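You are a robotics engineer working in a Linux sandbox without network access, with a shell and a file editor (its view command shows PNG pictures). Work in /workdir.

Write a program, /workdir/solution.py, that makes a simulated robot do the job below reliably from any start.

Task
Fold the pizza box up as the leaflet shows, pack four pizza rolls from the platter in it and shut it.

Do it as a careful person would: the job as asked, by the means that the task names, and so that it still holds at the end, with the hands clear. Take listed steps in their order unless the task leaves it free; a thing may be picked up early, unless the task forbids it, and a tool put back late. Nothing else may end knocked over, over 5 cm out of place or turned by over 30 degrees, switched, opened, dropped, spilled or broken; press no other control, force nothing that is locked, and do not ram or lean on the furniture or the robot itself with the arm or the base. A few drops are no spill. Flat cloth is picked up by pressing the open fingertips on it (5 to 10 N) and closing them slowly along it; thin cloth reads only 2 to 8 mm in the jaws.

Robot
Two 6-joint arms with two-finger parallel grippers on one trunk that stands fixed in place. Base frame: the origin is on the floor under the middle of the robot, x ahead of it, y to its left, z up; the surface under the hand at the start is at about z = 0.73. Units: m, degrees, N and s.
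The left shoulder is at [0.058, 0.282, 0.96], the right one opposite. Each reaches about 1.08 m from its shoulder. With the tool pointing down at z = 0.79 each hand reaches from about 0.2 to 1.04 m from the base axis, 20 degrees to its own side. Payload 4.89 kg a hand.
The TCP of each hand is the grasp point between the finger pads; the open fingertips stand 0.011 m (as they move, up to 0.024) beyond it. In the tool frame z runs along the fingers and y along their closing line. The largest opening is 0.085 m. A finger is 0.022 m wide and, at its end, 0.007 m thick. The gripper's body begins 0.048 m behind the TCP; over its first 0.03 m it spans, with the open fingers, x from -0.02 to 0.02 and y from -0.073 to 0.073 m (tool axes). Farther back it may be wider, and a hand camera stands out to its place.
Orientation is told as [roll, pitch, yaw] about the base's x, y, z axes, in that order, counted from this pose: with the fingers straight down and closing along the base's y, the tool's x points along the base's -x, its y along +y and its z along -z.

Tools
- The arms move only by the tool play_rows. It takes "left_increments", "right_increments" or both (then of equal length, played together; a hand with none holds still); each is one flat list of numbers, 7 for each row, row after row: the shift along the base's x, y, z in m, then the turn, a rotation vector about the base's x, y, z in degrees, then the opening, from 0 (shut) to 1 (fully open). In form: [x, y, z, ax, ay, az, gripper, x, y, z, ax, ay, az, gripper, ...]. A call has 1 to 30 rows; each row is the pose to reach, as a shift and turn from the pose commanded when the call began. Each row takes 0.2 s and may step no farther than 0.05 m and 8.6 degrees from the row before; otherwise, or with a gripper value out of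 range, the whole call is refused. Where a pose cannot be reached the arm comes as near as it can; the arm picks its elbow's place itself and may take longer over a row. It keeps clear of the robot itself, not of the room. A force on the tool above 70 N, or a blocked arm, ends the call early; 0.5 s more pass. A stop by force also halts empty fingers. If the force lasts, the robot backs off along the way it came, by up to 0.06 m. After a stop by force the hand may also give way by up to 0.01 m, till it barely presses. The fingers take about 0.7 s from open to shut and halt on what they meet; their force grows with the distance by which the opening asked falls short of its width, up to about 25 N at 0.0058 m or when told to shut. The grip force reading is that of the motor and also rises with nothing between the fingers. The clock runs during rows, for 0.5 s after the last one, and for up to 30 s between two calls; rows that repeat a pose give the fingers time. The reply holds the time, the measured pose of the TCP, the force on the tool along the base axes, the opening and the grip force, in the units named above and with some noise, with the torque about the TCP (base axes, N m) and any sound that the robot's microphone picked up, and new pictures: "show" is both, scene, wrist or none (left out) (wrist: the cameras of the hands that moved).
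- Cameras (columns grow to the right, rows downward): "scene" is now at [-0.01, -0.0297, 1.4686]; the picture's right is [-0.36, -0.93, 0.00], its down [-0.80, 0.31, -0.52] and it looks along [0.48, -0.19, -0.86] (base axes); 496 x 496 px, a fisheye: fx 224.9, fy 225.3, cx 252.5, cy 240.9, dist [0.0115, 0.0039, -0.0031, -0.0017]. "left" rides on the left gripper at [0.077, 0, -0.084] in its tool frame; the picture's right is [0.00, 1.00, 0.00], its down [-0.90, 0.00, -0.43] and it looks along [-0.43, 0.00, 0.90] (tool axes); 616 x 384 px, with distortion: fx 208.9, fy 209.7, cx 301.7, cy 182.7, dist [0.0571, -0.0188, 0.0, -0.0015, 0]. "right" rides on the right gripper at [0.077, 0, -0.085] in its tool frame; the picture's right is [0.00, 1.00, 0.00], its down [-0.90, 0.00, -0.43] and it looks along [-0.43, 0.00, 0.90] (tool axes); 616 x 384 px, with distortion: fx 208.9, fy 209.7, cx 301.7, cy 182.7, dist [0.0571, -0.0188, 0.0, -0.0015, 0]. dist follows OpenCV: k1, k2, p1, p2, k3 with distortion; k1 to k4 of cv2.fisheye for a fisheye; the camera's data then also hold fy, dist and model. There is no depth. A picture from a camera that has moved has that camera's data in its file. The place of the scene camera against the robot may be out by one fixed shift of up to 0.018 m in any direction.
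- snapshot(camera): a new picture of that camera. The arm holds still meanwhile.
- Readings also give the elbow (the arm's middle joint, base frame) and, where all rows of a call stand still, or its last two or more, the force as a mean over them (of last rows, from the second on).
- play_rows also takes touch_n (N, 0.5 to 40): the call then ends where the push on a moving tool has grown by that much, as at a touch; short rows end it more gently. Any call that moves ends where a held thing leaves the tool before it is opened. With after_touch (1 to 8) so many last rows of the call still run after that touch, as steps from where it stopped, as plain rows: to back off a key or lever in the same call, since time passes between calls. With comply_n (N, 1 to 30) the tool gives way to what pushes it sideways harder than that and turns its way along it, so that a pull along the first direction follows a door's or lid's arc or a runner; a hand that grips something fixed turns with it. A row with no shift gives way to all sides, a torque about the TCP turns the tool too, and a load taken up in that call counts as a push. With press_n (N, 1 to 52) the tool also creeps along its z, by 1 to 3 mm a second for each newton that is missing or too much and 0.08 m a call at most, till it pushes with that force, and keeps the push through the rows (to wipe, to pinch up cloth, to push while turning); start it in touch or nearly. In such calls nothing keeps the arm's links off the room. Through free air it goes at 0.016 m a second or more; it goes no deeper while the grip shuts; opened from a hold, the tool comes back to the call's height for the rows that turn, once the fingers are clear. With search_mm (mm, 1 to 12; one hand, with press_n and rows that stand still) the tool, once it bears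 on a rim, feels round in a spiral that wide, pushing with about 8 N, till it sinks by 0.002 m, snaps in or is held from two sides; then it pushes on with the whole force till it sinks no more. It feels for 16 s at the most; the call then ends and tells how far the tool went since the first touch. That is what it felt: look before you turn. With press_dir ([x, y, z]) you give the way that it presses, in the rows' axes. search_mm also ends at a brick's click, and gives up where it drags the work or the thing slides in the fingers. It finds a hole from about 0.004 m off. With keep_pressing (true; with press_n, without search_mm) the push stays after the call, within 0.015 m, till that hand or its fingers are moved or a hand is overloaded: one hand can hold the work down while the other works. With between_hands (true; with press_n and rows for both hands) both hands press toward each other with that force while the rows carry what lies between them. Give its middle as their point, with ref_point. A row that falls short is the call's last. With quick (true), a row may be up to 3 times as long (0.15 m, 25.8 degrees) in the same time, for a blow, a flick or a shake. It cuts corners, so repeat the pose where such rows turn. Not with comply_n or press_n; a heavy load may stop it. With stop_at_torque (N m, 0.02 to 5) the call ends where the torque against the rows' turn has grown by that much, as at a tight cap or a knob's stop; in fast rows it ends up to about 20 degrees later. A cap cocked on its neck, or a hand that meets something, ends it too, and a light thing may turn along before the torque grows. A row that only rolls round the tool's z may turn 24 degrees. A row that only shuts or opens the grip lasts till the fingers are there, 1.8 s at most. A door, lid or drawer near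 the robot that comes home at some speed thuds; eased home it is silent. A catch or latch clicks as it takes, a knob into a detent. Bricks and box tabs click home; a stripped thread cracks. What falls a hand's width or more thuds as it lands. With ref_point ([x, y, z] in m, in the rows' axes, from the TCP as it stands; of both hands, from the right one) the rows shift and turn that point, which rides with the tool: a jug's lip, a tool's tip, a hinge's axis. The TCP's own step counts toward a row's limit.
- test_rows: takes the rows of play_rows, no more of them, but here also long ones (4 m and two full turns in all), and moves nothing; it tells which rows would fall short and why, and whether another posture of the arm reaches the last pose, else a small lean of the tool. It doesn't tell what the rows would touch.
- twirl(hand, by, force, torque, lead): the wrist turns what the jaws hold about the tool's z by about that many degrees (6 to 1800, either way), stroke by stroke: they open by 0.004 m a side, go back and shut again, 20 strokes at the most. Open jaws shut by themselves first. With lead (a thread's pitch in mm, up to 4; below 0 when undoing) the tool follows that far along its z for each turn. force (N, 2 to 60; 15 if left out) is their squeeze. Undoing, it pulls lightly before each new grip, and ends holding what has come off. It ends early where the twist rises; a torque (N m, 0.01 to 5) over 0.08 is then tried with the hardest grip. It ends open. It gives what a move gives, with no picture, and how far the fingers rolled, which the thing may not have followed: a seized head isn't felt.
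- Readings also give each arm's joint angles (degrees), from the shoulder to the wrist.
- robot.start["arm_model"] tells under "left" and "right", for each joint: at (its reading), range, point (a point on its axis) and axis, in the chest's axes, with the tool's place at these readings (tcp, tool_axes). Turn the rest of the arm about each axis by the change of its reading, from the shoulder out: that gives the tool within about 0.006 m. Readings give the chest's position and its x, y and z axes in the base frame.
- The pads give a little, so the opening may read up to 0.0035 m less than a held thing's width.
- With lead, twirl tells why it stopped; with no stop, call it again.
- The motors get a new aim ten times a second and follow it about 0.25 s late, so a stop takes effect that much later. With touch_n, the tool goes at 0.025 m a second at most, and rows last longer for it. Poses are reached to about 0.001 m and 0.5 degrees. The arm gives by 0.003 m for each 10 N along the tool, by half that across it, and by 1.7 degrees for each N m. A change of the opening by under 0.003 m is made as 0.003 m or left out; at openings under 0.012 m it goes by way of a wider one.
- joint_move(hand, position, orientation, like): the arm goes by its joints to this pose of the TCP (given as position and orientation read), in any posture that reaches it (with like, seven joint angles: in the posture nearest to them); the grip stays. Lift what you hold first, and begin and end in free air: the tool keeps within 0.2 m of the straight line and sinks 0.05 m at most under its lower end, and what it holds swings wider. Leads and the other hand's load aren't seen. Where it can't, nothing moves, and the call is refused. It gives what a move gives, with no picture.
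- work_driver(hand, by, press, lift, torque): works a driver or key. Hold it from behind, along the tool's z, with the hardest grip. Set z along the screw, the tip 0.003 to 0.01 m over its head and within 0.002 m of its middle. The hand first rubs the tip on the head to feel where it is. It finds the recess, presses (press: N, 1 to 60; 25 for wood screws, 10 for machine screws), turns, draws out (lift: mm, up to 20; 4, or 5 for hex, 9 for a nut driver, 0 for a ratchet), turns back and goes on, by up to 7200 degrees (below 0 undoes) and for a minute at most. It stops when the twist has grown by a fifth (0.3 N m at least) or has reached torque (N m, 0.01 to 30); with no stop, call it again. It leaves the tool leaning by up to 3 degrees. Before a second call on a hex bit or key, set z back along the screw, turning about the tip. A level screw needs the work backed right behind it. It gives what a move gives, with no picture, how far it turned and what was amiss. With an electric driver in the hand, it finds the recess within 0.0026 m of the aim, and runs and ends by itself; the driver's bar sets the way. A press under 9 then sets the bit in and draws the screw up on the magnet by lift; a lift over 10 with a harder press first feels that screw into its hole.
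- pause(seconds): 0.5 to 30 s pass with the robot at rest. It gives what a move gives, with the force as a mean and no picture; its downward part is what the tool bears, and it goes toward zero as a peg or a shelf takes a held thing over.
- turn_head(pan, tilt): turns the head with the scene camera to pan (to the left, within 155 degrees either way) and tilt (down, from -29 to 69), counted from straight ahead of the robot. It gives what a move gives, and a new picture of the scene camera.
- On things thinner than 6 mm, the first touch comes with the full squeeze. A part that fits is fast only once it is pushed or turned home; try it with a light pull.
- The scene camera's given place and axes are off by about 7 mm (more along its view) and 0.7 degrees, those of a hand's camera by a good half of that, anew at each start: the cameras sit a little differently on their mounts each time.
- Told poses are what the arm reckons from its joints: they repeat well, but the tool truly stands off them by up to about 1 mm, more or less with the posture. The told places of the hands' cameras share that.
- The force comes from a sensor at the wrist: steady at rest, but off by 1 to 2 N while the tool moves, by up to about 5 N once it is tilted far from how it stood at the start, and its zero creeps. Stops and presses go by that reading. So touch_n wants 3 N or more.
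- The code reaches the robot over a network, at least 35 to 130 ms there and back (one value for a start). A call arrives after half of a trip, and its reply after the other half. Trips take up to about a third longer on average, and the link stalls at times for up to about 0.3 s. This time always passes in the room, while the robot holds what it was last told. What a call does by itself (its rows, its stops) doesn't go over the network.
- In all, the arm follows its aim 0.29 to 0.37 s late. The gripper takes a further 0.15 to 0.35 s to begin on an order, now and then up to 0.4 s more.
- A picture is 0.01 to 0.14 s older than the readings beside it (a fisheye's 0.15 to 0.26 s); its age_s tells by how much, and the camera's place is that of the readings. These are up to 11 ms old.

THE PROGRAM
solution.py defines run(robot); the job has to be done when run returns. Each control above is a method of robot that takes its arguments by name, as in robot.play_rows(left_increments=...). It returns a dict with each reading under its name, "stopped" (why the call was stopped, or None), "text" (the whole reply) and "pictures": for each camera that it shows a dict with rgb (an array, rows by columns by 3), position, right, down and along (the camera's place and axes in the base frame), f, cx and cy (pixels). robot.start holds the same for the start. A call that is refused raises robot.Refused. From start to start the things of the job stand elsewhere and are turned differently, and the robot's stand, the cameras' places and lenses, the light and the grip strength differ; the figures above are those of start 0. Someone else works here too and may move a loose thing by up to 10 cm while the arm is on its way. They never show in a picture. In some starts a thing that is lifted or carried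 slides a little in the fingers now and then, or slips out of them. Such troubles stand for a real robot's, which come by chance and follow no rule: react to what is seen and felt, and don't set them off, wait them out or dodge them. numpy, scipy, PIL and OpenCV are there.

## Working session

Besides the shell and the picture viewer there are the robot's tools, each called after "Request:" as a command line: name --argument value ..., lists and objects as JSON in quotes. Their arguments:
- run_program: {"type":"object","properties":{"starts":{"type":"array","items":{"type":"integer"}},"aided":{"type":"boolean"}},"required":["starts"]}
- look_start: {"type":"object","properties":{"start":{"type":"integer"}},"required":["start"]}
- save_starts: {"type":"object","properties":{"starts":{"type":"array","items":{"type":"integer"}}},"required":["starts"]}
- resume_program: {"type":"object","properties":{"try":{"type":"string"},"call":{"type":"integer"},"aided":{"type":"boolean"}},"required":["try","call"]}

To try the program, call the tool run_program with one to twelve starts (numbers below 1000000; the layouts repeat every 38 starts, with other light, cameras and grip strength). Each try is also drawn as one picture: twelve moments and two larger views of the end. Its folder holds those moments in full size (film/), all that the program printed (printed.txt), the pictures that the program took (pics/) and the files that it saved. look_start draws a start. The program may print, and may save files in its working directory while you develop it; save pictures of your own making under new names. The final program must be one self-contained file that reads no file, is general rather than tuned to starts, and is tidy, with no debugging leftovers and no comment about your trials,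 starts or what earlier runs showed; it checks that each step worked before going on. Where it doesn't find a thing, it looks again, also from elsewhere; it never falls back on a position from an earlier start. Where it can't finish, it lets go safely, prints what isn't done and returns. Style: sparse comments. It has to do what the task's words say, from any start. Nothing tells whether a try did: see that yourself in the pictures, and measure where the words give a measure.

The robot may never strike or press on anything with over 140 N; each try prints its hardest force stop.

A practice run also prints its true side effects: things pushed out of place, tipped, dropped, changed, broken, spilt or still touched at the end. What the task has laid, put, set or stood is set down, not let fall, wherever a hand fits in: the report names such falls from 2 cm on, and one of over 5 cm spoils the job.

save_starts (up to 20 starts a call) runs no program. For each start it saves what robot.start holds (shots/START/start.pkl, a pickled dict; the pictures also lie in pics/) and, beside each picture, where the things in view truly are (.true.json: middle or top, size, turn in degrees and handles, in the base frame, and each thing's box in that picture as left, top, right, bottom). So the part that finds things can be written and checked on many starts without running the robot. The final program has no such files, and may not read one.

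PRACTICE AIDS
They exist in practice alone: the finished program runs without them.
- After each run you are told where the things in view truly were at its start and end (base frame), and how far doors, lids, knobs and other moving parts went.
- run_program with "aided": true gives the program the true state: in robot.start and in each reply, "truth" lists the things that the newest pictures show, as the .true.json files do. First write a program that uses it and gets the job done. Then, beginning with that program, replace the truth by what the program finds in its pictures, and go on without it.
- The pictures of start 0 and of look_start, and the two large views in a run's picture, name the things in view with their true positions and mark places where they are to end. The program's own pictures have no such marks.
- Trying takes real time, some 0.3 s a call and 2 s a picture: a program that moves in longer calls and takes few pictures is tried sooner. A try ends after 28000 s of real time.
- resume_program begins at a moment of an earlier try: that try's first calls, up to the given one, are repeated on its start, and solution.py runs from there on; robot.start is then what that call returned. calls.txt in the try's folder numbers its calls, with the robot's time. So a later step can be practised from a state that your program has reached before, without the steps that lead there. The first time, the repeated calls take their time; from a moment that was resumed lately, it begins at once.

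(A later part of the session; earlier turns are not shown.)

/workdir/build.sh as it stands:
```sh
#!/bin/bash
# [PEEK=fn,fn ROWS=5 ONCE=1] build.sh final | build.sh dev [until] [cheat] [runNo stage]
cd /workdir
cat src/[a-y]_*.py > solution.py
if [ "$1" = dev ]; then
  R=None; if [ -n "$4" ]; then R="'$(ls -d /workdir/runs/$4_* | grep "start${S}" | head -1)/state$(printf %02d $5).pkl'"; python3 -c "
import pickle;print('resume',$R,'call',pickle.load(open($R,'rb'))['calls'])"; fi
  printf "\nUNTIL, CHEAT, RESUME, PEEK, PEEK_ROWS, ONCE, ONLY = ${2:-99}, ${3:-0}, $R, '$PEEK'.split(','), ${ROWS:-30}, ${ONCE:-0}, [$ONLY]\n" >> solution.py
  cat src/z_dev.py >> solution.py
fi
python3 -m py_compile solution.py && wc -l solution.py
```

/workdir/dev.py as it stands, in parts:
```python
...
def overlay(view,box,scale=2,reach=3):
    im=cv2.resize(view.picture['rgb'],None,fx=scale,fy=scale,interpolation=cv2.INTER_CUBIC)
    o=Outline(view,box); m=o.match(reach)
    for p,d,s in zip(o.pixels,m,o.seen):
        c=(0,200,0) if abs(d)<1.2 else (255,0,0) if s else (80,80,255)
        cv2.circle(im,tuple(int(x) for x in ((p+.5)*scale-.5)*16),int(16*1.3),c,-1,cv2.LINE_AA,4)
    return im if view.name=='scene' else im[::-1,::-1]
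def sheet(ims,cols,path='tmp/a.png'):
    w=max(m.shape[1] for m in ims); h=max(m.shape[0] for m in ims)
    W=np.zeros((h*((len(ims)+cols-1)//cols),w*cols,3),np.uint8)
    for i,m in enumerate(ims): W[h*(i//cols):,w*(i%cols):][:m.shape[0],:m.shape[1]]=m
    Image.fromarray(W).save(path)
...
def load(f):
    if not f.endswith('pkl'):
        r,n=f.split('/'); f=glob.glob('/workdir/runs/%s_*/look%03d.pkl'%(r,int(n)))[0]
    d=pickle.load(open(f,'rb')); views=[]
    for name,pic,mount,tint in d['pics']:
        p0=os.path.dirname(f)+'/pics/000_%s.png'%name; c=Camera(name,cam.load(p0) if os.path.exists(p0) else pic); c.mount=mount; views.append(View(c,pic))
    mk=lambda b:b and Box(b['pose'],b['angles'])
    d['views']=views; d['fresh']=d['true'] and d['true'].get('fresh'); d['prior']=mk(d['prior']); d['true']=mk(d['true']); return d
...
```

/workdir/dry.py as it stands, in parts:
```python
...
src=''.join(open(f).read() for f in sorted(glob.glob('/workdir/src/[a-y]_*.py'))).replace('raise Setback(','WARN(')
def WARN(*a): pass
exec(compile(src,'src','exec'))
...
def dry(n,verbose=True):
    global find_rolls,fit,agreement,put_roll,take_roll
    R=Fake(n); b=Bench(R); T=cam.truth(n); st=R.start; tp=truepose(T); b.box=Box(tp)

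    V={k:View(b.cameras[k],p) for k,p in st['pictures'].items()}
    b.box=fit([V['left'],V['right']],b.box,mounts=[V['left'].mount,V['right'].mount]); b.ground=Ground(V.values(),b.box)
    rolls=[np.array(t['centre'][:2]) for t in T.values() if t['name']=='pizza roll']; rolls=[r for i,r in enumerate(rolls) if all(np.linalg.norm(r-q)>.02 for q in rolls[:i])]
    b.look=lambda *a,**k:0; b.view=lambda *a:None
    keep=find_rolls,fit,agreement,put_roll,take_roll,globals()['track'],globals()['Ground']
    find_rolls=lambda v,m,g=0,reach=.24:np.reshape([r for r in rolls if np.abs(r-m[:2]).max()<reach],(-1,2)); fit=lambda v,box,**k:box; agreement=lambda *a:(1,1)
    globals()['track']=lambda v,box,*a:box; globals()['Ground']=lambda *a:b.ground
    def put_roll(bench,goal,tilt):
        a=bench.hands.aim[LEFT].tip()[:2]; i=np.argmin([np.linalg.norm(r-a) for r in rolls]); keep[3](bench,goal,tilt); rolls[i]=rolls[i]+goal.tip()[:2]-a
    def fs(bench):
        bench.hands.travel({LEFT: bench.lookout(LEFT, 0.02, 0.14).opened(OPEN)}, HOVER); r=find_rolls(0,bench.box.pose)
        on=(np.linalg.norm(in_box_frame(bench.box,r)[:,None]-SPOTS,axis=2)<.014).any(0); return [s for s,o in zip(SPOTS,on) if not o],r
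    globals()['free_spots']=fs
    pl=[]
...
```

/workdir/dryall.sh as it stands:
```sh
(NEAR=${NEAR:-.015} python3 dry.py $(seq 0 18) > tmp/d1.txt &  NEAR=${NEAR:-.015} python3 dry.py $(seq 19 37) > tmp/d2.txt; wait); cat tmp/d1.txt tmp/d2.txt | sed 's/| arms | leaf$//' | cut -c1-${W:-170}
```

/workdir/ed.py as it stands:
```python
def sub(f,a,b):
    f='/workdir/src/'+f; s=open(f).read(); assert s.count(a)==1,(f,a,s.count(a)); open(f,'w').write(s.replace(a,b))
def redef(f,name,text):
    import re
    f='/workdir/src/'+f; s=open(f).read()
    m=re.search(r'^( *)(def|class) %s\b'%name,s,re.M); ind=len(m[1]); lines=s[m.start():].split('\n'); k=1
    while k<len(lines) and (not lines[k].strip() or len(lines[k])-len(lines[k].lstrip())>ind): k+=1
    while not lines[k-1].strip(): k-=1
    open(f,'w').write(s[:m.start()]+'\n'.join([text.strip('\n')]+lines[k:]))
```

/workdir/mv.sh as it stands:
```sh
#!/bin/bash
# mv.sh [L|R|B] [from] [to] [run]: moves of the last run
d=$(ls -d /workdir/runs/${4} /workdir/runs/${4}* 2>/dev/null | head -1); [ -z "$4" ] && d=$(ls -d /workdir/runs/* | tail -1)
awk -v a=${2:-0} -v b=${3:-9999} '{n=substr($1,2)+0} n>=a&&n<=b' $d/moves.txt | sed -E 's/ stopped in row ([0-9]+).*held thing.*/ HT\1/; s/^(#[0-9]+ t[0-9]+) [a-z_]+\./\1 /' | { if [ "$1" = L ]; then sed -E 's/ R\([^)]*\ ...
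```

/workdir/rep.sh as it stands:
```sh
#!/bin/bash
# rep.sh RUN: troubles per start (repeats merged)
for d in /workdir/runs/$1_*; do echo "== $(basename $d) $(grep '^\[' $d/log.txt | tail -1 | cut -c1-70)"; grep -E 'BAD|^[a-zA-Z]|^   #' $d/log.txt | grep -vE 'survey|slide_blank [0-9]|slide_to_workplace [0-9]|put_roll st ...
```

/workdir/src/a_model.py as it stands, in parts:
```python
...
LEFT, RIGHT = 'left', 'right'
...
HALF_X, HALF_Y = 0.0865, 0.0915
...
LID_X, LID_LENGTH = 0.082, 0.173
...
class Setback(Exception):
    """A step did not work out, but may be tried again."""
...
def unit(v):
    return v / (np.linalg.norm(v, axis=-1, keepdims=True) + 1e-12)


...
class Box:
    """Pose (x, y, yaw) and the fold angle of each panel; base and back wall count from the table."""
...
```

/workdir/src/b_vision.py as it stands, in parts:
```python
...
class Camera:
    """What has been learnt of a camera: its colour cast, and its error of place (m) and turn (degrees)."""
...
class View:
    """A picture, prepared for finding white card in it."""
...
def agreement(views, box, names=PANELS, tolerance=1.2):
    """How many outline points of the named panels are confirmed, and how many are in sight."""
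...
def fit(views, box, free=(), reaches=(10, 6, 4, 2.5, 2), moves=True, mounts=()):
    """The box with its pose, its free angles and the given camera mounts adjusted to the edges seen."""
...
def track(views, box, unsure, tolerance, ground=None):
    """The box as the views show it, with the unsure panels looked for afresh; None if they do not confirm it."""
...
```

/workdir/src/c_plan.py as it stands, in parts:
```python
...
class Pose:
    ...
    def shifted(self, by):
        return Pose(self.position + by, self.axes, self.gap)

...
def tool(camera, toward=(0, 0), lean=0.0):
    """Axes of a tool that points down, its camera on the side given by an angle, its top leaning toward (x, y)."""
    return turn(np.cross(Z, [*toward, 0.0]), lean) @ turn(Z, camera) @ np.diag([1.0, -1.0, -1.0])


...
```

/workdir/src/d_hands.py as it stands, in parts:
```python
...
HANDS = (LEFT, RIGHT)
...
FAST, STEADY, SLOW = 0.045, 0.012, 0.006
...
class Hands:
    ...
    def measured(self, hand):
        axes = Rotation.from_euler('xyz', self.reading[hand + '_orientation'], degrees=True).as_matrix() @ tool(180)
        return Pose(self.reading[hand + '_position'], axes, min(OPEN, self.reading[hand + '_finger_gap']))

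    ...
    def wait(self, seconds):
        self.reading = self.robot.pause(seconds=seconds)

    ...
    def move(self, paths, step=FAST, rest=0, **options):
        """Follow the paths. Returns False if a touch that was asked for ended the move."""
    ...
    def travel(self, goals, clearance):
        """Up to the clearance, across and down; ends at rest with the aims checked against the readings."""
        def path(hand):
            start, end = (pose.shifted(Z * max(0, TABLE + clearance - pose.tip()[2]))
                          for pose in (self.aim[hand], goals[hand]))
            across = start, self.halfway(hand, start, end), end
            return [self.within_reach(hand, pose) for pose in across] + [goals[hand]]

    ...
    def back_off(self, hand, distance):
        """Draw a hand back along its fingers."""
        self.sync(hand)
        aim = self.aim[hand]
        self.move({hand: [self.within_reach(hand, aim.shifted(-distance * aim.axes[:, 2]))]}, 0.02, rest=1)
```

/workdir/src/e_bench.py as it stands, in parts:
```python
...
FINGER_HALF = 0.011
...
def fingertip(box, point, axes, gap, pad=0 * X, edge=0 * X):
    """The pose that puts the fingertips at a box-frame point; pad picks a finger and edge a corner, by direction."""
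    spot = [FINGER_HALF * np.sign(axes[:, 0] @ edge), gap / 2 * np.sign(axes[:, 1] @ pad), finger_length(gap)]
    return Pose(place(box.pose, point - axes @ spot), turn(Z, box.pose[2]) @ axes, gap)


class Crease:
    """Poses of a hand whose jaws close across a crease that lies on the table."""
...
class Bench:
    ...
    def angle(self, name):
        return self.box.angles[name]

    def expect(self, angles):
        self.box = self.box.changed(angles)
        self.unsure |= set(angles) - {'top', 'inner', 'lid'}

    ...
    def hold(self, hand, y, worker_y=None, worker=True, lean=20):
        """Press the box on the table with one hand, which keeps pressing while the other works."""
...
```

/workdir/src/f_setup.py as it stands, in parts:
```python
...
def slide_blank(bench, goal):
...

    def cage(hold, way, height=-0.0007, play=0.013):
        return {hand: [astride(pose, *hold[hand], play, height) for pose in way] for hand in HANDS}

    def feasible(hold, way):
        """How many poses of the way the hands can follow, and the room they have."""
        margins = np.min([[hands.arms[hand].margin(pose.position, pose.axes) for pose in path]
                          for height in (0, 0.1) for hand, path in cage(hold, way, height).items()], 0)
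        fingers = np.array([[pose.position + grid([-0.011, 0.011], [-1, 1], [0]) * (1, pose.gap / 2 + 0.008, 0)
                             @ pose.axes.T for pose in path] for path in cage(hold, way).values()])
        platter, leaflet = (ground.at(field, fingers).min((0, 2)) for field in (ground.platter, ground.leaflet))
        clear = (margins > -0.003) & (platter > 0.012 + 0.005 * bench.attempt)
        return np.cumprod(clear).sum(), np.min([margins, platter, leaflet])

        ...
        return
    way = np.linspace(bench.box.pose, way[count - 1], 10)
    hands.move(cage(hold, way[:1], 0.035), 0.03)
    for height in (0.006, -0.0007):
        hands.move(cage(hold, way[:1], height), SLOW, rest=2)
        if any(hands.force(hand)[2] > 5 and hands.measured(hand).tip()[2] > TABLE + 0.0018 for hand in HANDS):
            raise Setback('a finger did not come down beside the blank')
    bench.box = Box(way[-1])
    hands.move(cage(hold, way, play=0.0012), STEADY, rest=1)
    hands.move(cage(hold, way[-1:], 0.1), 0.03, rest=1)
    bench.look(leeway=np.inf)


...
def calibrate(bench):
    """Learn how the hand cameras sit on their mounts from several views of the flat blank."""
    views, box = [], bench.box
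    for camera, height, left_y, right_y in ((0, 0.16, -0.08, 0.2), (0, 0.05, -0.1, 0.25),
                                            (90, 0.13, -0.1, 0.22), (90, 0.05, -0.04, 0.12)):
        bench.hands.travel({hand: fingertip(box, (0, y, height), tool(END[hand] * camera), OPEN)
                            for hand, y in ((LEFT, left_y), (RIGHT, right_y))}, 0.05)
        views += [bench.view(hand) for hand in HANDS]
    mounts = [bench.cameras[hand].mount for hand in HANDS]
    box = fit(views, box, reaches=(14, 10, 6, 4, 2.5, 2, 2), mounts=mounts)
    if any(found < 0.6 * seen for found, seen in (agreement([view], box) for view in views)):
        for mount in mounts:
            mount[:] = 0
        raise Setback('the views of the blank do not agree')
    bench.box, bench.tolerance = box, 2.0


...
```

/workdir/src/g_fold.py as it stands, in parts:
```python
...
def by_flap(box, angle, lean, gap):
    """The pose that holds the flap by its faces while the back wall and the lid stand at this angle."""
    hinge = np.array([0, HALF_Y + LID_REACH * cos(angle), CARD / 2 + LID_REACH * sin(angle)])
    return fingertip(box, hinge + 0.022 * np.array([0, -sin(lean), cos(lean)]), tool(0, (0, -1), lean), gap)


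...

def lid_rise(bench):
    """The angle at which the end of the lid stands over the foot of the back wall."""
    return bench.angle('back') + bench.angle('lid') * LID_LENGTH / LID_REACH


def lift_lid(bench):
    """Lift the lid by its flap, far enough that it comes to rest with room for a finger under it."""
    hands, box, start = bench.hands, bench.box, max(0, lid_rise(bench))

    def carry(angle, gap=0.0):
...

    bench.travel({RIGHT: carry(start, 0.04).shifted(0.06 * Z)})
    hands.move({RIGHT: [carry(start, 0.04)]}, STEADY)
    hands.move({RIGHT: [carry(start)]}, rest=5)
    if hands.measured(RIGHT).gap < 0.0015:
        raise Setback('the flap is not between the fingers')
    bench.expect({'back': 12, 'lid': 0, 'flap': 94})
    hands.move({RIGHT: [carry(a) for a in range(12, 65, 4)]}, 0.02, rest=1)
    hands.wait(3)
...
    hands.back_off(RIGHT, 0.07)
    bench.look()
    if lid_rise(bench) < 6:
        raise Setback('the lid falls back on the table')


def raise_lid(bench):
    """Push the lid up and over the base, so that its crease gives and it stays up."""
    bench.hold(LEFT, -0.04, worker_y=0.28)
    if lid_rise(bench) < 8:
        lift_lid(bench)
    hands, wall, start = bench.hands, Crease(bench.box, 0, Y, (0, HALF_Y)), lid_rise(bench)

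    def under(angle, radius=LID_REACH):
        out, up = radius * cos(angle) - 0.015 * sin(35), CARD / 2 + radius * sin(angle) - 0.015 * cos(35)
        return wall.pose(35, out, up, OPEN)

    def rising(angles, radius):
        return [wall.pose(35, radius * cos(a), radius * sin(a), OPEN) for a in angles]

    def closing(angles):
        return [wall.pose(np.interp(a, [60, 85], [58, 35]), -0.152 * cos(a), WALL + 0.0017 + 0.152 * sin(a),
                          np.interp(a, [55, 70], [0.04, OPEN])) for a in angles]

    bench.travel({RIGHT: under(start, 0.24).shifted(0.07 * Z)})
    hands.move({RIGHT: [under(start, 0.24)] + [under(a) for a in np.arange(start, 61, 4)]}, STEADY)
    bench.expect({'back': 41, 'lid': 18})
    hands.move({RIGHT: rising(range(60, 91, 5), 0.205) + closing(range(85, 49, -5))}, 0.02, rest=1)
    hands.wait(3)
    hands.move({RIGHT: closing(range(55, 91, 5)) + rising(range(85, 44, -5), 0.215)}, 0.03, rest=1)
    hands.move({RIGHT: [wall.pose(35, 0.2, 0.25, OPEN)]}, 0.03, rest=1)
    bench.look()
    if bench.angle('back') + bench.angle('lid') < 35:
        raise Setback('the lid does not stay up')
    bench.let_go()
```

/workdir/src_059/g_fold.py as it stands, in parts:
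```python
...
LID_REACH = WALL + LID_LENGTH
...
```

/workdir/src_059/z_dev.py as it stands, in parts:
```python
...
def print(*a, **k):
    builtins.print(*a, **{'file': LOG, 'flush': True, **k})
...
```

```bash
cd /workdir && cp -r src src_061; ./rep.sh 061 130; cat runs/061_start164/log.txt | cut -c1-170 | head -40;  ./mv.sh B 0 22 061_start164 | cut -c1-190
```

```text
== 061_start155 [16] #358 t671 shut the lid [  0.648  -0.076 149.979]
ALL DONE #371 t710
== 061_start157 [16] #338 t680 shut the lid [   0.466    0.124 -178.391]
raise the left side: the card slipped off the finger
ALL DONE #351 t717
== 061_start158 [16] #367 t714 shut the lid [  0.624  -0.059 149.494]
  #227 t479 raise_lid 118/142 err 3.7 -0.3 0.3 FL=65/94 BAD 1.3s
a roll has slipped out of the fingers
   #297 put_roll.carry_roll touch 5
ALL DONE #380 t754
== 061_start160 [16] #337 t660 shut the lid [  0.645  -0.085 150.313]
place the blank: the views of the blank do not agree
  #175 t336 hold 153/170 err -1.3 0.2 -0.0 FL=72/89 BAD 0.3s
ALL DONE #350 t697
== 061_start161 [16] #342 t683 shut the lid [  0.633  -0.065 152.66 ]
  #156 t319 hold 142/189 err -0.7 1.6 -0.4 FL=17/89 BAD 0.7s
ALL DONE #355 t720
== 061_start162 [16] #359 t718 shut the lid [  0.651  -0.078 149.78 ]
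  #119 t234 raise_front 118/143 err 0.3 0.1 0.0 IW=25/2 WT=51/46 FW=36/48 BAD 0.6s
raise the lid: the lid does not stay up
a roll has slipped out of the fingers
   #340 put_roll.carry_roll touch 5
ALL DONE #372 t756
== 061_start164 [0] #0 t0 place the blank 
place the blank: a finger did not come down beside the blank
place the blank: a finger did not come down beside the blank
Not done: place the blank
== 061_start167 [16] #330 t655 shut the lid [  0.607  -0.007 154.553]
  #153 t306 hold 154/202 err 0.0 -1.0 -0.2 FL=119/89 BAD 0.5s
   #242 put_roll.carry_roll touch 5
   #293 put_roll.carry_roll touch 5
ALL DONE #343 t695
== 061_start169 [16] #316 t604 shut the lid [  0.604  -0.033 155.829]
   #243 put_roll.carry_roll touch 5
   #261 put_roll.carry_roll touch 5
ALL DONE #329 t643
== 061_start171 [16] #316 t618 shut the lid [  0.634  -0.095 149.084]
  #59 t105 inspect 142/148 err -1.6 -0.1 -0.2 RBE=-24/-24 RFE=-8/-24 RS=88/89 BAD 0.5s
  #161 t317 hold 123/140 err -2.2 1.3 -0.5 FL=76/90 TILT=0/0 BAD 0.4s
   #261 put_roll.carry_roll touch 5
ALL DONE #329 t655
== 061_start172 [16] #338 t651 shut the lid [  0.609  -0.082 149.667]
  #230 t469 raise_lid 108/141 err 4.2 1.9 -0.2 FL=93/93 BAD 2.7s
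   #319 put_roll.carry_roll touch 5
ALL DONE #351 t690
== 061_start173 [16] #326 t639 shut the lid [  0.652  -0.099 148.066]
  #59 t107 inspect 143/149 err -0.6 -0.0 -0.2 RBE=-23/-24 RFE=-12/-24 RS=89/89 BAD 0.5s
ALL DONE #339 t678
[0] #0 t0 place the blank 
  #4 t6 survey 445/489 err -2.4 9.9 -0.0 BAD 0.1s
  #7 t10 slide_blank 240/246 err -4.0 3.4 0.8 0.1s
place the blank: a finger did not come down beside the blank
  #18 t26 survey 435/485 err -3.0 9.7 -0.0 BAD 0.1s
  #21 t30 slide_blank 241/247 err -3.9 3.6 0.8 0.1s
place the blank: a finger did not come down beside the blank
  #32 t47 survey 439/476 err -2.8 9.4 0.1 BAD 0.1s
  #35 t51 slide_blank 240/246 err -4.1 3.3 0.9 BAD 0.1s
place the blank: a finger did not come down beside the blank
  #46 t68 survey 440/486 err -3.1 9.5 -0.0 BAD 0.1s
  #49 t71 slide_blank 243/246 err -4.0 3.3 0.8 BAD 0.1s
place the blank: a finger did not come down beside the blank
Not done: place the blank
#1 t6 travel L(-79.2 -183.8 310.1) F(-0.6 0.1 -0.3) g85.1 f0.0 R(30.5 200.2 309.7) F(-0.4 0.1 0.0) g85.1
#5 t10 travel L(-136.1 -149.6 99.6) F(0.0 0.2 0.3) g46.4 f0.0 R(136.3 147.0 100.3) F(0.2 0.3 -0.1) g46.4
#8 t11 slide_blank L(-137.0 -149.9 35.5) F(-0.2 0.5 0.4) g46.4 f0.1 R(135.9 148.1 35.5) F(0.0 0.1 0.1) g46.4
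#9 t13 slide_blank L(-136.4 -149.4 6.5) F(-0.4 1.1 0.2) g46.4 f0.1 R(135.5 147.7 6.0) F(0.0 0.1 -0.3) g46.4
#10 t15 slide_blank L(-136.6 -149.6 0.5) F(-0.2 0.1 3.5) g46.4 f0.0 R(135.2 147.5 2.4) F(-0.6 -0.3 6.9) g46.4
#11 t17 grip L(-136.4 -149.5 1.9) F(-0.8 0.6 0.6) g58.4 f0.1 R(135.2 147.6 2.3) F(-0.5 -0.3 7.2) g46.4
#12 t19 back_off L(-136.2 -149.4 82.1) F(-0.3 0.4 -0.2) g58.4 f0.0 R(135.2 147.6 2.3) F(-0.6 -0.2 7.4) g46.4
#13 t21 grip L(-136.2 -149.4 82.0) F(-0.3 0.3 0.2) g58.4 f0.0 R(135.3 147.6 5.1) F(0.2 0.1 0.2) g58.4
#14 t23 back_off L(-136.2 -149.4 82.0) F(-0.3 0.4 -0.2) g58.4 f0.1 R(136.9 147.1 82.0) F(0.4 0.0 -0.3) g58.4
#15 t26 travel L(-80.7 -184.5 309.9) F(-0.4 1.0 0.4) g85.1 f0.1 R(30.7 200.6 306.2) F(0.2 0.1 -0.3) g85.1
#19 t30 travel L(-135.9 -149.5 100.2) F(-0.5 0.2 0.1) g46.4 f0.1 R(136.1 146.8 100.3) F(0.2 -0.0 0.1) g46.4
#22 t32 slide_blank L(-136.8 -150.0 35.4) F(-0.4 0.7 0.0) g46.4 f0.1 R(136.8 147.5 35.6) F(0.3 -0.3 -0.2) g46.4
```

```bash
cd /workdir && head -12 runs/061_start160/log.txt | cut -c1-120; sed -n '/^\[13\]/,/^\[15\]/p' runs/061_start162/log.txt | cut -c1-130 | head -32; grep -h "lift_lid\|raise_lid" runs/061_start162/moves.txt | sed -E 's/ L\([^)]*\) F\([^)]*\) g[0-9.]+( f[-0-9.]+)?//' | cut -c1-110 | head -24; for d in runs/061_*; do grep -h "raise_lid.travel" $d/moves.txt | head -1 | sed -E 's/.* R\(([^)]*)\).*/\1/' | tr '\n' '|'; done
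```

```text
[0] #0 t0 place the blank 
  #4 t6 survey 409/521 err -1.2 -5.1 0.4 BAD 0.3s
  #7 t10 slide_blank 173/226 err -1.4 -3.3 -1.5 0.3s
  #14 t23 slide_blank 121/207 err 1.0 -3.4 0.2 0.3s
place the blank: the views of the blank do not agree
  #32 t44 survey 415/540 err -1.2 -3.1 0.5 0.3s
[1] #44 t57 raise the left side [  0.639  -0.092 149.097]
  #47 t60 hold 321/322 err -1.3 0.2 -0.2 0.1s
  #51 t64 hold 230/231 err -1.3 0.2 -0.1 0.1s
  #64 t98 inspect 167/182 err -0.3 0.4 0.1 LBE=-12/-12 LFE=-12/-12 LS=87/86 0.7s
[2] #64 t98 raise the right side [  0.639  -0.091 149.149]
  #77 t131 inspect 131/141 err -0.5 -0.2 -0.0 RBE=-20/-20 RFE=-13/-20 RS=89/89 0.5s
[13] #202 t418 raise the lid [  0.647  -0.088 150.02 ]
  #206 t424 hold 277/314 err -0.9 -0.2 -0.3 LW=59/64 0.1s
  #210 t428 hold 168/194 err -0.1 -0.3 0.3 0.2s
  #219 t451 lift_lid 126/165 err -1.1 -0.2 -0.7 LID=9/-1 FL=86/93 2.8s
  #228 t478 raise_lid 235/262 err -0.3 1.7 -0.3 BW=0/10 1.3s
raise the lid: the lid does not stay up
  #234 t490 look_again 315/334 err -0.4 -0.3 0.1 LID=4/-1 FL=96/103 1.3s
  #237 t494 hold 298/320 err -0.8 -0.4 -0.2 LID=4/-1 FL=102/103 1.5s
  #241 t500 hold 195/214 err -0.5 -0.4 -0.2 FL=103/103 2.4s
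  #250 t528 raise_lid 102/121 err -0.8 -0.2 -0.4 FL=95/94 1.6s
[14] #251 t531 pack the rolls [  0.646  -0.084 149.856]
  #254 t533 free_spots 235/238 err -1.0 -1.1 -0.3 0.2s
  #254 t533 free_spots
  #256 t538 look_for_rolls (-69 -385)e2 (-86 -472)e2 (-152 -365)e3 (-168 -458)e1
  #258 t540 take_roll (-69 -385)e2 (-151 -367)e1 (-168 -458)e1 (-86 -472)e2
  #272 t564 free_spots 235/239 err -0.8 -0.6 -0.3 0.2s
  #272 t564 free_spots (-33 37)e1
  #274 t569 look_for_rolls (-86 -473)e2 (-151 -368)e1 (-168 -458)e1
  #276 t571 take_roll (-86 -473)e2 (-151 -368)e1 (-168 -458)e1
  #290 t595 free_spots 237/240 err -1.1 -0.8 -0.3 0.1s
  #290 t595 free_spots (33 35)e2 (-33 37)e1
  #292 t600 look_for_rolls (-152 -366)e3 (-168 -458)e1
  #294 t602 take_roll (-152 -366)e3 (-168 -458)e1
  #308 t625 free_spots 228/233 err -1.2 -0.7 -0.4 0.1s
  #308 t625 free_spots (33 35)e2 (-33 -31)e2 (-33 37)e1
  #310 t629 look_for_rolls (-167 -458)e1
  #312 t632 take_roll (-167 -458)e1
a roll has slipped out of the fingers
  #325 t652 free_spots 232/235 err -1.0 -0.6 -0.3 0.2s
  #325 t652 free_spots (33 35)e2 (-33 -31)e1 (-33 37)e1
  #327 t657 look_for_rolls
  #329 t659 look_for_rolls (-34 -171)e3
#207 t426 raise_lid.hold R(-3.9 282.0 119.9) F(0.1 0.1 -0.4) g50.2
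#212 t435 raise_lid.lift_lid R(-0.5 311.9 23.3) F(-0.1 0.3 0.3) g39.9
#213 t437 raise_lid.lift_lid R(-0.9 313.4 23.4) F(-1.4 3.7 0.5) g2.7
#214 t441 raise_lid.lift_lid R(-0.3 174.4 217.4) F(-3.2 -1.7 -6.8) g2.7
#215 t444 lift_lid.wait R(-0.1 174.4 217.3) F(-2.6 -1.7 -6.8) g3.0
#216 t449 raise_lid.lift_lid R(-0.3 304.3 69.7) F(-0.1 0.8 0.4) g60.8
#217 t451 lift_lid.back_off R(-0.4 285.7 136.8) F(-0.1 0.6 0.3) g60.8
#221 t463 raise_lid R(0.8 171.8 200.3) F(-1.0 -0.3 -1.1) g85.1
#222 t464 raise_lid R(0.5 158.8 208.7) F(-1.1 -0.5 -1.4) g85.1
#223 t468 raise_lid R(0.7 -16.4 186.3) F(-1.7 -0.7 -1.7) g39.9
#224 t472 raise_lid.wait R(0.4 -16.5 185.9) F(-1.9 -0.8 -1.7) g39.9
#225 t477 raise_lid R(0.3 208.8 176.3) F(-1.0 -0.9 -1.2) g85.1
#226 t478 raise_lid R(0.7 256.8 274.1) F(-1.0 -0.8 -1.3) g85.1
#238 t498 raise_lid.hold R(0.5 279.9 119.7) F(-0.5 0.1 -0.1) g50.2
#243 t513 raise_lid R(-0.1 182.8 192.0) F(-1.1 0.2 -1.5) g85.1
#244 t514 raise_lid R(-0.0 156.9 209.3) F(-1.1 0.5 -1.4) g84.7
#245 t518 raise_lid R(-0.4 -16.7 186.6) F(-2.1 0.1 -0.9) g39.5
#246 t522 raise_lid.wait R(-0.3 -16.7 186.4) F(-1.9 -0.2 -1.5) g39.5
#247 t526 raise_lid R(-0.2 208.2 176.4) F(-0.9 -0.4 -1.5) g85.1
#248 t528 raise_lid R(-0.5 256.5 274.6) F(-1.0 -0.7 -1.6) g85.1
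#251 t531 raise_lid.let_go R(-0.6 256.1 274.1) F(-0.9 -0.8 -1.6) g85.1 stopped in row 5 (left hand): the held 
```

```bash
cd /workdir && export OMP_NUM_THREADS=1; ls runs/061_start160/pics | head -60 | tr '\n' ' '; cat dev.py | head -40; grep -n "def " cam.py
```

```text
000_left.json 000_left.png 000_right.json 000_right.png 000_scene.json 000_scene.png 003_scene.json 003_scene.png 004_left.json 004_left.png 005_right.json 005_right.png 007_left.json 007_left.png 008_right.json 008_right.png 016_left.json 016_left.png 017_right.json 017_right.png 019_left.json 019_left.png 021_right.json 021_right.png 023_left.json 023_left.png 024_right.json 024_right.png 027_left.json 027_left.png 028_right.json 028_right.png 030_left.json 030_left.png 031_right.json 031_right.png 037_scene.json 037_scene.png 038_left.json 038_left.png 039_right.json 039_right.png 041_left.json 041_left.png 042_right.json 042_right.png 045_left.json 045_left.png 046_right.json 046_right.png 048_left.json 048_left.png 049_right.json 049_right.png 052_left.json 052_left.png 053_right.json 053_right.png 055_left.json 055_left.png # dev helpers: loads the src parts as one module
import glob, numpy as np, cv2, json, pickle
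from PIL import Image
src=''.join(open(f).read() for f in sorted(glob.glob('/workdir/src/[a-y]_*.py')))
exec(compile(src,'src','exec'))
np.set_printoptions(precision=4,suppress=True,linewidth=200)
import cam,os
def overlay(view,box,scale=2,reach=3):
    im=cv2.resize(view.picture['rgb'],None,fx=scale,fy=scale,interpolation=cv2.INTER_CUBIC)
    o=Outline(view,box); m=o.match(reach)
    for p,d,s in zip(o.pixels,m,o.seen):
        c=(0,200,0) if abs(d)<1.2 else (255,0,0) if s else (80,80,255)
        cv2.circle(im,tuple(int(x) for x in ((p+.5)*scale-.5)*16),int(16*1.3),c,-1,cv2.LINE_AA,4)
    return im if view.name=='scene' else im[::-1,::-1]
def sheet(ims,cols,path='tmp/a.png'):
    w=max(m.shape[1] for m in ims); h=max(m.shape[0] for m in ims)
    W=np.zeros((h*((len(ims)+cols-1)//cols),w*cols,3),np.uint8)
    for i,m in enumerate(ims): W[h*(i//cols):,w*(i%cols):][:m.shape[0],:m.shape[1]]=m
    Image.fromarray(W).save(path)
def truepose(T):
    b=T['pizza box']; yaw=b['yaw']
    K={'back wall':(0,.0915),'front wall':(0,-.0915),'left side':(-.0865,0),'right side':(.0865,0),'lid':(0,.1425),'lid flap':(0,.3155)}
    A=[(0,0)];Bq=[b['centre'][:2]]
    for k,v in K.items():
        if 'pizza box '+k in T and abs(T['pizza box '+k]['pivot'][2]-.7315)<.002: A.append(v); Bq.append(T['pizza box '+k]['pivot'][:2])
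    A=np.array(A,float);Bq=np.array(Bq)
    if len(A)>2:
        a=(A-A.mean(0))@[1,1j]; c=(Bq-Bq.mean(0))@[1,1j]; y2=np.degrees(np.angle((c*a.conj()).sum()))
        yaw+=np.clip(wrap(y2-yaw),-.5,.5)
    o=(Bq-A@turn(Z,yaw)[:2,:2].T).mean(0)
    return np.array([o[0],o[1],yaw])
SHORT=dict(zip(['back',('ear',-1,1),('ear',1,1),('ear',-1,-1),('ear',1,-1),'lid',('wing',-1),('wing',1),('side',-1),('side',1),'flap','inner','top','front','base'],'BW LBE RBE LFE RFE LID LW RW LS RS FL IW WT FW TILT'.split()))
LONG={v:k for k,v in SHORT.items()}
def load(f):
    if not f.endswith('pkl'):
        r,n=f.split('/'); f=glob.glob('/workdir/runs/%s_*/look%03d.pkl'%(r,int(n)))[0]
    d=pickle.load(open(f,'rb')); views=[]
    for name,pic,mount,tint in d['pics']:
        p0=os.path.dirname(f)+'/pics/000_%s.png'%name; c=Camera(name,cam.load(p0) if os.path.exists(p0) else pic); c.mount=mount; views.append(View(c,pic))
    mk=lambda b:b and Box(b['pose'],b['angles'])
2:def project(p, P):
15:def ortho(p,c,yaw,w,h,res,z=0.733):
21:def start(s): return pickle.load(open(f'/workdir/shots/{s}/start.pkl','rb'))
22:def truth(s):
28:def load(path):
```

```bash
cd /workdir && export OMP_NUM_THREADS=1; cat > t22.py <<'E'
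from dev import *
import sys
for d in sorted(glob.glob('runs/061_*'))+sorted(glob.glob('runs/059_*')):
    if not os.path.exists(d+'/state01.pkl'): continue
    looks=sorted(glob.glob(d+'/look*.pkl')); st=pickle.load(open(d+'/state01.pkl','rb'))
    mv=[l for l in open(d+'/moves.txt') if 'calibrate' in l]
    n0=int(mv[0].split()[0][1:]) if mv else None
    if n0 is None:
        ls=[int(l.split()[0][1:]) for l in open(d+'/moves.txt')]
        n0=max(int(f[-7:-4]) for f in looks if int(f[-7:-4])<(30 if '160' in d else st['calls']))
    L=pickle.load(open([f for f in looks if int(f[-7:-4])<=n0][-1],'rb'))
    cams={h:Camera(h,cam.load(d+'/pics/000_%s.png'%h)) for h in HANDS}
    pre=[View(cams[n],p) for n,p,_,_ in L['pics']]
    box=track(pre,Box(L['prior']['pose']),(),5.0)
    fs=[f for f in sorted(glob.glob(d+'/pics/*.png')) if int(f.split('/')[-1][:3])>n0+1 and 'scene' not in f][:8]
    views=[View(cams[f[:-4].split('_')[-1]],cam.load(f)) for f in fs]
    mounts=[cams[h].mount for h in HANDS]
    out=[]
    for reaches in ((14,10,6,4,2.5,2,2),(20,14,10,10,6,6,4,2.5,2,2)):
        for m in mounts: m[:]=0
        b=fit(views,box,reaches=reaches,mounts=mounts)
        out.append('%.2f'%min(f/s for f,s in (agreement([v],b) for v in views)))
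    print(d[-8:],*out,*[(m*[1e3,1e3,1e3,1,1,1]).round(1) for m in mounts])
E
python3 t22.py
```

```text
start155 0.75 0.75 [ 2.8 -1.3 -0.7  0.1  0.4 -0.1] [-1.8  6.9 -7.  -0.1 -0.1  0.3]
start157 0.83 0.83 [-1.  -0.1  2.3 -0.2  0.2 -0.2] [ 0.7  0.4  3.9  0.4 -0.  -0.1]
start158 0.76 0.76 [-1.7  2.9  3.9 -0.1  0.4 -0.3] [  4.7   0.5 -10.2  -0.1   0.1   0.3]
start160 0.78 0.78 [-4.1 -0.8  3.6  0.  -0.2  0.5] [ 0.2  0.6  8.4 -0.1 -0.   0.2]
start161 0.78 0.78 [ 4.1  0.2 -3.7  0.   0.1  0.2] [-1.8  1.7 -3.1  0.2  0.2 -0.2]
start162 0.82 0.82 [-0.7  4.  -3.  -0.3 -0.4  0.1] [-0.4  3.2  9.6 -0.1 -0.3  0.1]
start167 0.87 0.87 [ 0.3  0.1 -6.3  0.  -0.2  0. ] [ 2.   2.5  0.7 -0.2  0.5  0.1]
start169 0.78 0.78 [ 4.6  2.9 -5.1  0.3 -0.2  0. ] [-0.9  2.  -6.8 -0.1  0.2  0.4]
start171 0.81 0.81 [ 4.7 -0.3  3.3  0.3  0.1 -0.6] [ 4.  -4.3 -2.2 -0.1  0.   0. ]
start172 0.80 0.80 [ 2.5 -1.7  1.3 -0.   0.  -0.3] [-4.1 -4.4 -2.4  0.   0.1  0.1]
start173 0.81 0.81 [ 2.6  0.6 -2.8  0.  -0.1 -0.4] [ 1.9  2.3  0.2  0.2  0.2 -0.2]
start102 0.83 0.83 [-0.7  2.1  0.3  0.3  0.   0.1] [ 1.9 -2.4 -2.3  0.2 -0.2  0.1]
start106 0.76 0.76 [-1.1  3.4 -6.4 -0.3  0.1 -0.5] [ 0.6 -0.1 -8.1  0.1  0.3  0.3]
start108 0.64 0.64 [ 1.   3.9  6.8  0.1  0.  -0.2] [ 0.7 -0.2  8.3  0.1 -0.5  0.3]
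start111 0.80 0.80 [-1.2 -2.7  5.8 -0.  -0.3  0.1] [ 0.9  2.8 -2.7  0.2 -0.   0.4]
_start76 0.78 0.78 [ 0.1  4.  -3.2  0.1  0.2  0.1] [-1.9 -3.1  6.   0.1  0.1  0.2]
_start77 0.83 0.83 [ 2.4 -1.4  2.6  0.1  0.2  0. ] [-1.3 -2.1 -1.4 -0.1  0.  -0.6]
_start78 0.81 0.81 [ 5.3  0.2 -3.3  0.  -0.   0.3] [ 3.2 -0.6  0.7 -0.1 -0.1 -0.1]
_start83 0.71 0.71 [-4.4  0.5  1.5  0.1  0.2  0.1] [-2.5 -1.2 -5.7  0.2  0.1  0.1]
_start87 0.86 0.86 [ 0.9 -1.5  5.2  0.2  0.1 -0.1] [ 1.2  0.6 -1.4 -0.1  0.2 -0. ]
_start90 0.85 0.85 [ 0.3 -1.2 -1.5 -0.1  0.  -0.5] [3.4 0.5 0.9 0.  0.3 0. ]
_start92 0.80 0.80 [-2.5 -0.2 -2.9 -0.1  0.1  0. ] [-1.  -1.7  1.2 -0.2 -0.1  0. ]
_start98 0.81 0.81 [ 0.1  3.3  2.7 -0.2 -0.2  0.1] [-1.4 -0.9  3.3  0.1  0.1  0.2]
```

```bash
cd /workdir && export OMP_NUM_THREADS=1; cat > t23.py <<'E'
from dev import *
d='runs/061_start160'
L=pickle.load(open(d+'/look014.pkl','rb'))
cams={h:Camera(h,cam.load(d+'/pics/000_%s.png'%h)) for h in HANDS}
pre=[View(cams[n],p) for n,p,_,_ in L['pics']]
box=track(pre,Box(L['prior']['pose']),(),5.0); print(box.pose,L['true']['pose'])
for lo,hi in ((18,32),(40,53)):
  fs=[f for f in sorted(glob.glob(d+'/pics/*.png')) if lo<=int(f.split('/')[-1][:3])<=hi and 'scene' not in f]
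  views=[View(cams[f[:-4].split('_')[-1]],cam.load(f)) for f in fs]
  mounts=[cams[h].mount for h in HANDS]
  for reaches in ((14,10,6,4,2.5,2,2),(20,14,10,10,6,6,4,2.5,2,2)):
    for m in mounts: m[:]=0
    b=fit(views,box,reaches=reaches,mounts=mounts)
    print(b.pose,[agreement([v],b) for v in views],*[(m*[1e3,1e3,1e3,1,1,1]).round(1) for m in mounts])
  if lo==18: sheet([overlay(v,b,1) for v in views[4:]],2)
E
python3 t23.py
```

```text
[  0.6399  -0.0872 149.3135] [  0.639   -0.0906 149.0901]
[  0.6394  -0.0922 149.0889] [(227, 243), (198, 213), (100, 129), (84, 95), (223, 230), (167, 170), (141, 159), (71, 123)] [-4.1 -0.8  3.6  0.  -0.2  0.6] [-0.1  0.   8.3 -0.1  0.   0.2]
[  0.6394  -0.0922 149.0889] [(227, 243), (198, 213), (100, 129), (84, 95), (223, 230), (167, 170), (141, 159), (72, 123)] [-4.1 -0.8  3.6  0.  -0.2  0.6] [-0.1  0.   8.3 -0.1  0.   0.2]
[  0.6394  -0.0919 149.0967] [(227, 243), (194, 206), (115, 130), (85, 96), (220, 228), (172, 173), (143, 159), (79, 123)] [-4.1 -1.   3.5  0.1 -0.2  0.6] [ 0.  -0.   8.2 -0.2  0.   0.2]
[  0.6394  -0.0919 149.0965] [(228, 243), (194, 206), (115, 130), (85, 96), (220, 228), (172, 173), (143, 159), (79, 123)] [-4.1 -1.   3.5  0.1 -0.2  0.6] [ 0.  -0.   8.2 -0.2  0.   0.2]
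```

View /workdir/tmp/a.png

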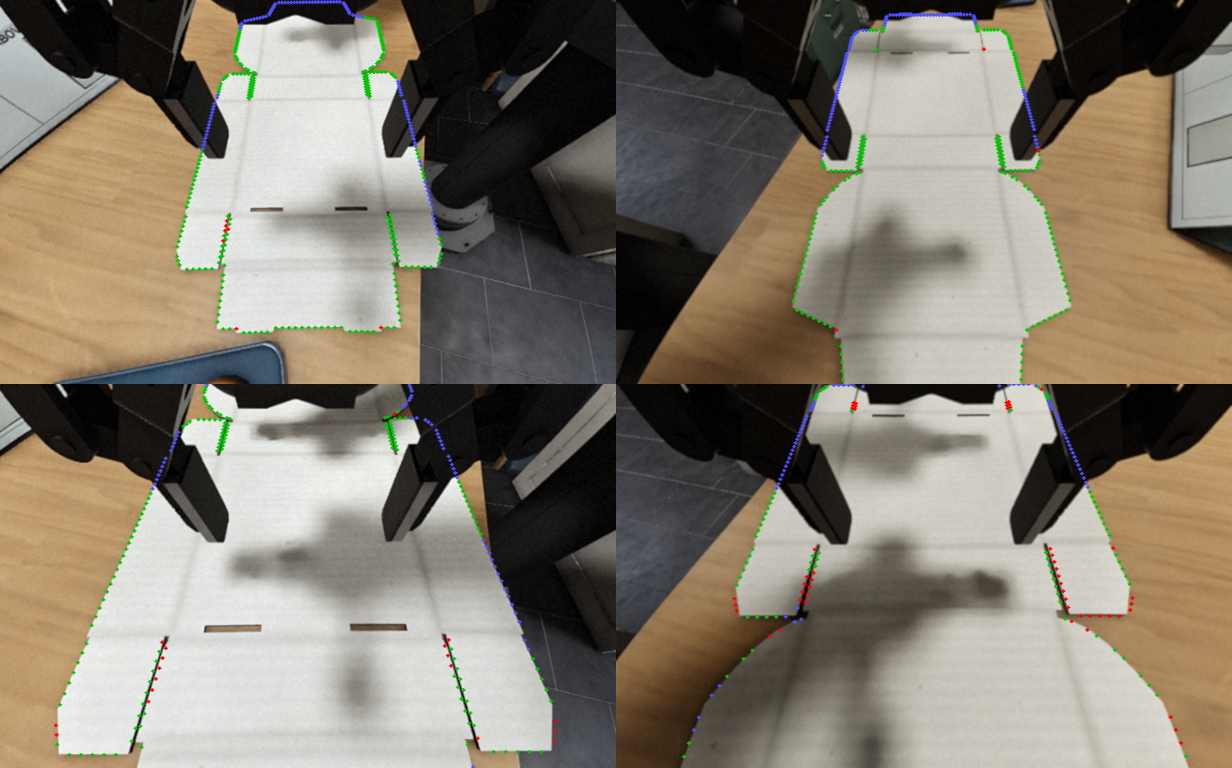

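```bash
cd /workdir && export OMP_NUM_THREADS=1; python3 - <<'E'
from ed import *
sub('f_setup.py',"(agreement([view], box) for view in views)","(agreement([view], box, tolerance=2) for view in views)")
redef('f_setup.py','astride','''
def astride(pose, sx, points, slack, height):
    """The fingertips beside the blank on one of its sides, with the edges of the pads at two points of its outline."""
    a, b = np.array(points)
    outward = unit((b - a)[::-1] * (1, -1))
    x, y = (a + b) / 2 + outward * (FINGER_HALF + 0.0012) + slack * (outward + (0.7, 0))
    axes = tool(sx * np.degrees(np.arctan2(outward[1], outward[0])))
    return fingertip(Box(pose), (sx * x, y, height), axes, np.linalg.norm(b - a))
''')
sub('f_setup.py','''    def cage(hold, way, height=-0.0007, play=0.013):
        return {hand: [astride(pose, *hold[hand], play, height) for pose in way] for hand in HANDS}
''','''    def cage(hold, way, height=-0.0007, slack=0.012 + 0.003 * bench.attempt):
        return {hand: [astride(pose, *hold[hand], slack, height) for pose in way] for hand in HANDS}
''')
sub('f_setup.py',"cage(hold, way, play=0.0012)","cage(hold, way, slack=0)")
sub('f_setup.py',"platter > 0.012 + 0.005 * bench.attempt","platter > 0.012 + 0.003 * bench.attempt")
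redef('g_fold.py','lid_rise','''
def lid_rise(bench):
    """The angle at which the end of the lid stands over the foot of the back wall."""
    return bench.angle('back') + bench.angle('lid') * LID_LENGTH / LID_REACH
''')
redef('g_fold.py','lift_lid','''
def lift_lid(bench):
    """Lift the lid by its flap, far enough that it comes to rest with room for a finger under it."""
    hands, box = bench.hands, bench.box

    def carry(angle, gap=0.0):
        return by_flap(box, angle, 10 + angle / 2, gap)

    bench.travel({RIGHT: carry(1, 0.04).shifted(0.06 * Z)})
    hands.move({RIGHT: [carry(1, 0.04)]}, STEADY)
    hands.move({RIGHT: [carry(1)]}, rest=5)
    if hands.measured(RIGHT).gap < 0.0015:
        raise Setback('the flap is not between the fingers')
    bench.expect({'back': 10, 'lid': 0, 'flap': 94})
    hands.move({RIGHT: [carry(a) for a in range(4, 65, 4)]}, 0.02, rest=1)
    hands.wait(3)
    hands.move({RIGHT: [carry(a) for a in range(60, 11, -4)] + [carry(12, 0.06)] * 4}, 0.02, rest=1)
    hands.back_off(RIGHT, 0.05)
''')
sub('g_fold.py','''    if lid_rise(bench) < 8:
        lift_lid(bench)
    hands, wall, start = bench.hands, Crease(bench.box, 0, Y, (0, HALF_Y)), lid_rise(bench)
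''','''    if lid_rise(bench) < 24:
        lift_lid(bench)
    hands, wall, start = bench.hands, Crease(bench.box, 0, Y, (0, HALF_Y)), lid_rise(bench) - 5
''')
sub('g_fold.py','''    if bench.angle('back') + bench.angle('lid') < 35:
''','''    if lid_rise(bench) < 35:
''')
E
./build.sh final; bash dryall.sh >/dev/null; cat tmp/d1.txt tmp/d2.txt | grep -v "pack_rolls" | sed 's/| arms | leaf$//' | cut -c1-110
```

```text
1769 solution.pyTraceback (most recent call last):
  File "/workdir/dry.py", line 86, in <module>
    for n in map(int,sys.argv[1:]): dry(n)
                                    ~~~^^^
  File "/workdir/dry.py", line 61, in dry
    f(b,*a); b.unsure.clear()
    ~^^^^^^
  File "src", line 1199, in set_up
  File "src", line 1187, in calibrate
  File "src", line 1187, in <genexpr>
  File "src", line 1187, in <genexpr>
TypeError: dry.<locals>.<lambda>() got an unexpected keyword argument 'tolerance'
Traceback (most recent call last):
  File "/workdir/dry.py", line 86, in <module>
    for n in map(int,sys.argv[1:]): dry(n)
                                    ~~~^^^
  File "/workdir/dry.py", line 61, in dry
    f(b,*a); b.unsure.clear()
    ~^^^^^^
  File "src", line 1199, in set_up
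  File "src", line 1187, in calibrate
  File "src", line 1187, in <genexpr>
  File "src", line 1187, in <genexpr>
TypeError: dry.<locals>.<lambda>() got an unexpected keyword argument 'tolerance'
```

```bash
cd /workdir && export OMP_NUM_THREADS=1; sed -i 's/agreement=lambda \*a:(1,1)/agreement=lambda *a,**k:(1,1)/; s/^def WARN(\*a): pass/def WARN(*a):\n    if "room" in a[0] or "reach" in a[0]: print("   WARN",*a)/' dry.py; bash dryall.sh >/dev/null; cat tmp/d1.txt tmp/d2.txt | grep -v "pack_rolls" | sed 's/| arms | leaf$//' | cut -c1-100 | paste - - | column -t -s$'\t'
```

```text
bash: column: command not found
```

```bash
cd /workdir && cat tmp/d1.txt tmp/d2.txt | grep -v "pack_rolls" | sed 's/| arms | leaf$//' | cut -c1-90 | paste - - 
```

```text
0 1:(0.60 -0.08 152)c11 t569 4 	1 1:(0.47 0.11 181)c6 t572 4 
2 1:(0.65 -0.12 155)c8 t582 4 	3 1:(0.64 -0.07 149)c1 t565 4 
4 1:(0.64 -0.09 151)c1 t630 4 	5 1:(0.47 0.11 181)c9 t570 4 
6 1:(0.63 -0.07 150)c5 t588 4 	7 1:(0.64 -0.09 151)c3 t578 4 
8 1:(0.63 -0.10 149)c2 t564 4 	9 1:(0.63 -0.07 152)c0 t592 4 
10 1:(0.64 -0.09 150)c1 t568 4 	11 1:(0.57 -0.19 151)c4 9:(0.66 -0.13 146)c2 t575 4 
12 1:(0.46 0.11 184)c10 t571 4 	13 1:(0.59 -0.18 152)c6 9:(0.67 -0.15 143)c6 t578 4 
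14 1:(0.61 -0.03 153)c4 t569 4 	15 1:(0.62 -0.04 153)c1 t565 4 
16 1:(0.62 -0.13 146)c10 t587 4 	17 1:(0.60 -0.04 156)c6 t560 4 
18 1:(0.64 -0.12 150)c8 t647 4 	19 1:(0.63 -0.09 150)c2 t567 4 
20 1:(0.63 -0.07 152)c8 t592 4 	21 1:(0.59 -0.16 152)c3 9:(0.63 -0.07 153)c4 t573 4 
22 1:(0.48 0.18 171)c7 13:(0.46 0.08 181)c5 t591 4 	23 1:(0.61 -0.19 151)c18 9:(0.67 -0.14 144)c5 t576 4 
24 1:(0.46 0.12 183)c12 13:(0.52 0.05 166)c4 t588 4 	25 1:(0.62 -0.09 150)c6 t562 4 
26 1:(0.63 -0.14 145)c12 t621 4 	27 1:(0.65 -0.12 153)c7 t599 4 
28 1:(0.64 -0.09 151)c2 t621 4 	29 1:(0.65 -0.12 153)c8 t564 4 
30 1:(0.61 -0.03 154)c4 t567 4 	31 1:(0.59 -0.21 149)c20 9:(0.67 -0.14 144)c1 t646 4 
32 1:(0.48 0.20 170)c3 13:(0.46 0.08 181)c5 t586 4 	33 1:(0.48 0.20 170)c3 13:(0.46 0.08 181)c6 t586 4 
34 1:(0.53 0.10 162)c10 t571 4 	35 1:(0.64 -0.13 149)c10 t620 4 
36 1:(0.64 -0.03 148)c6 t550 4 	37 1:(0.64 -0.13 152)c8 t617 4 
```

```bash
cd /workdir && ./build.sh dev 99 0
```

```text
1926 solution.py
```

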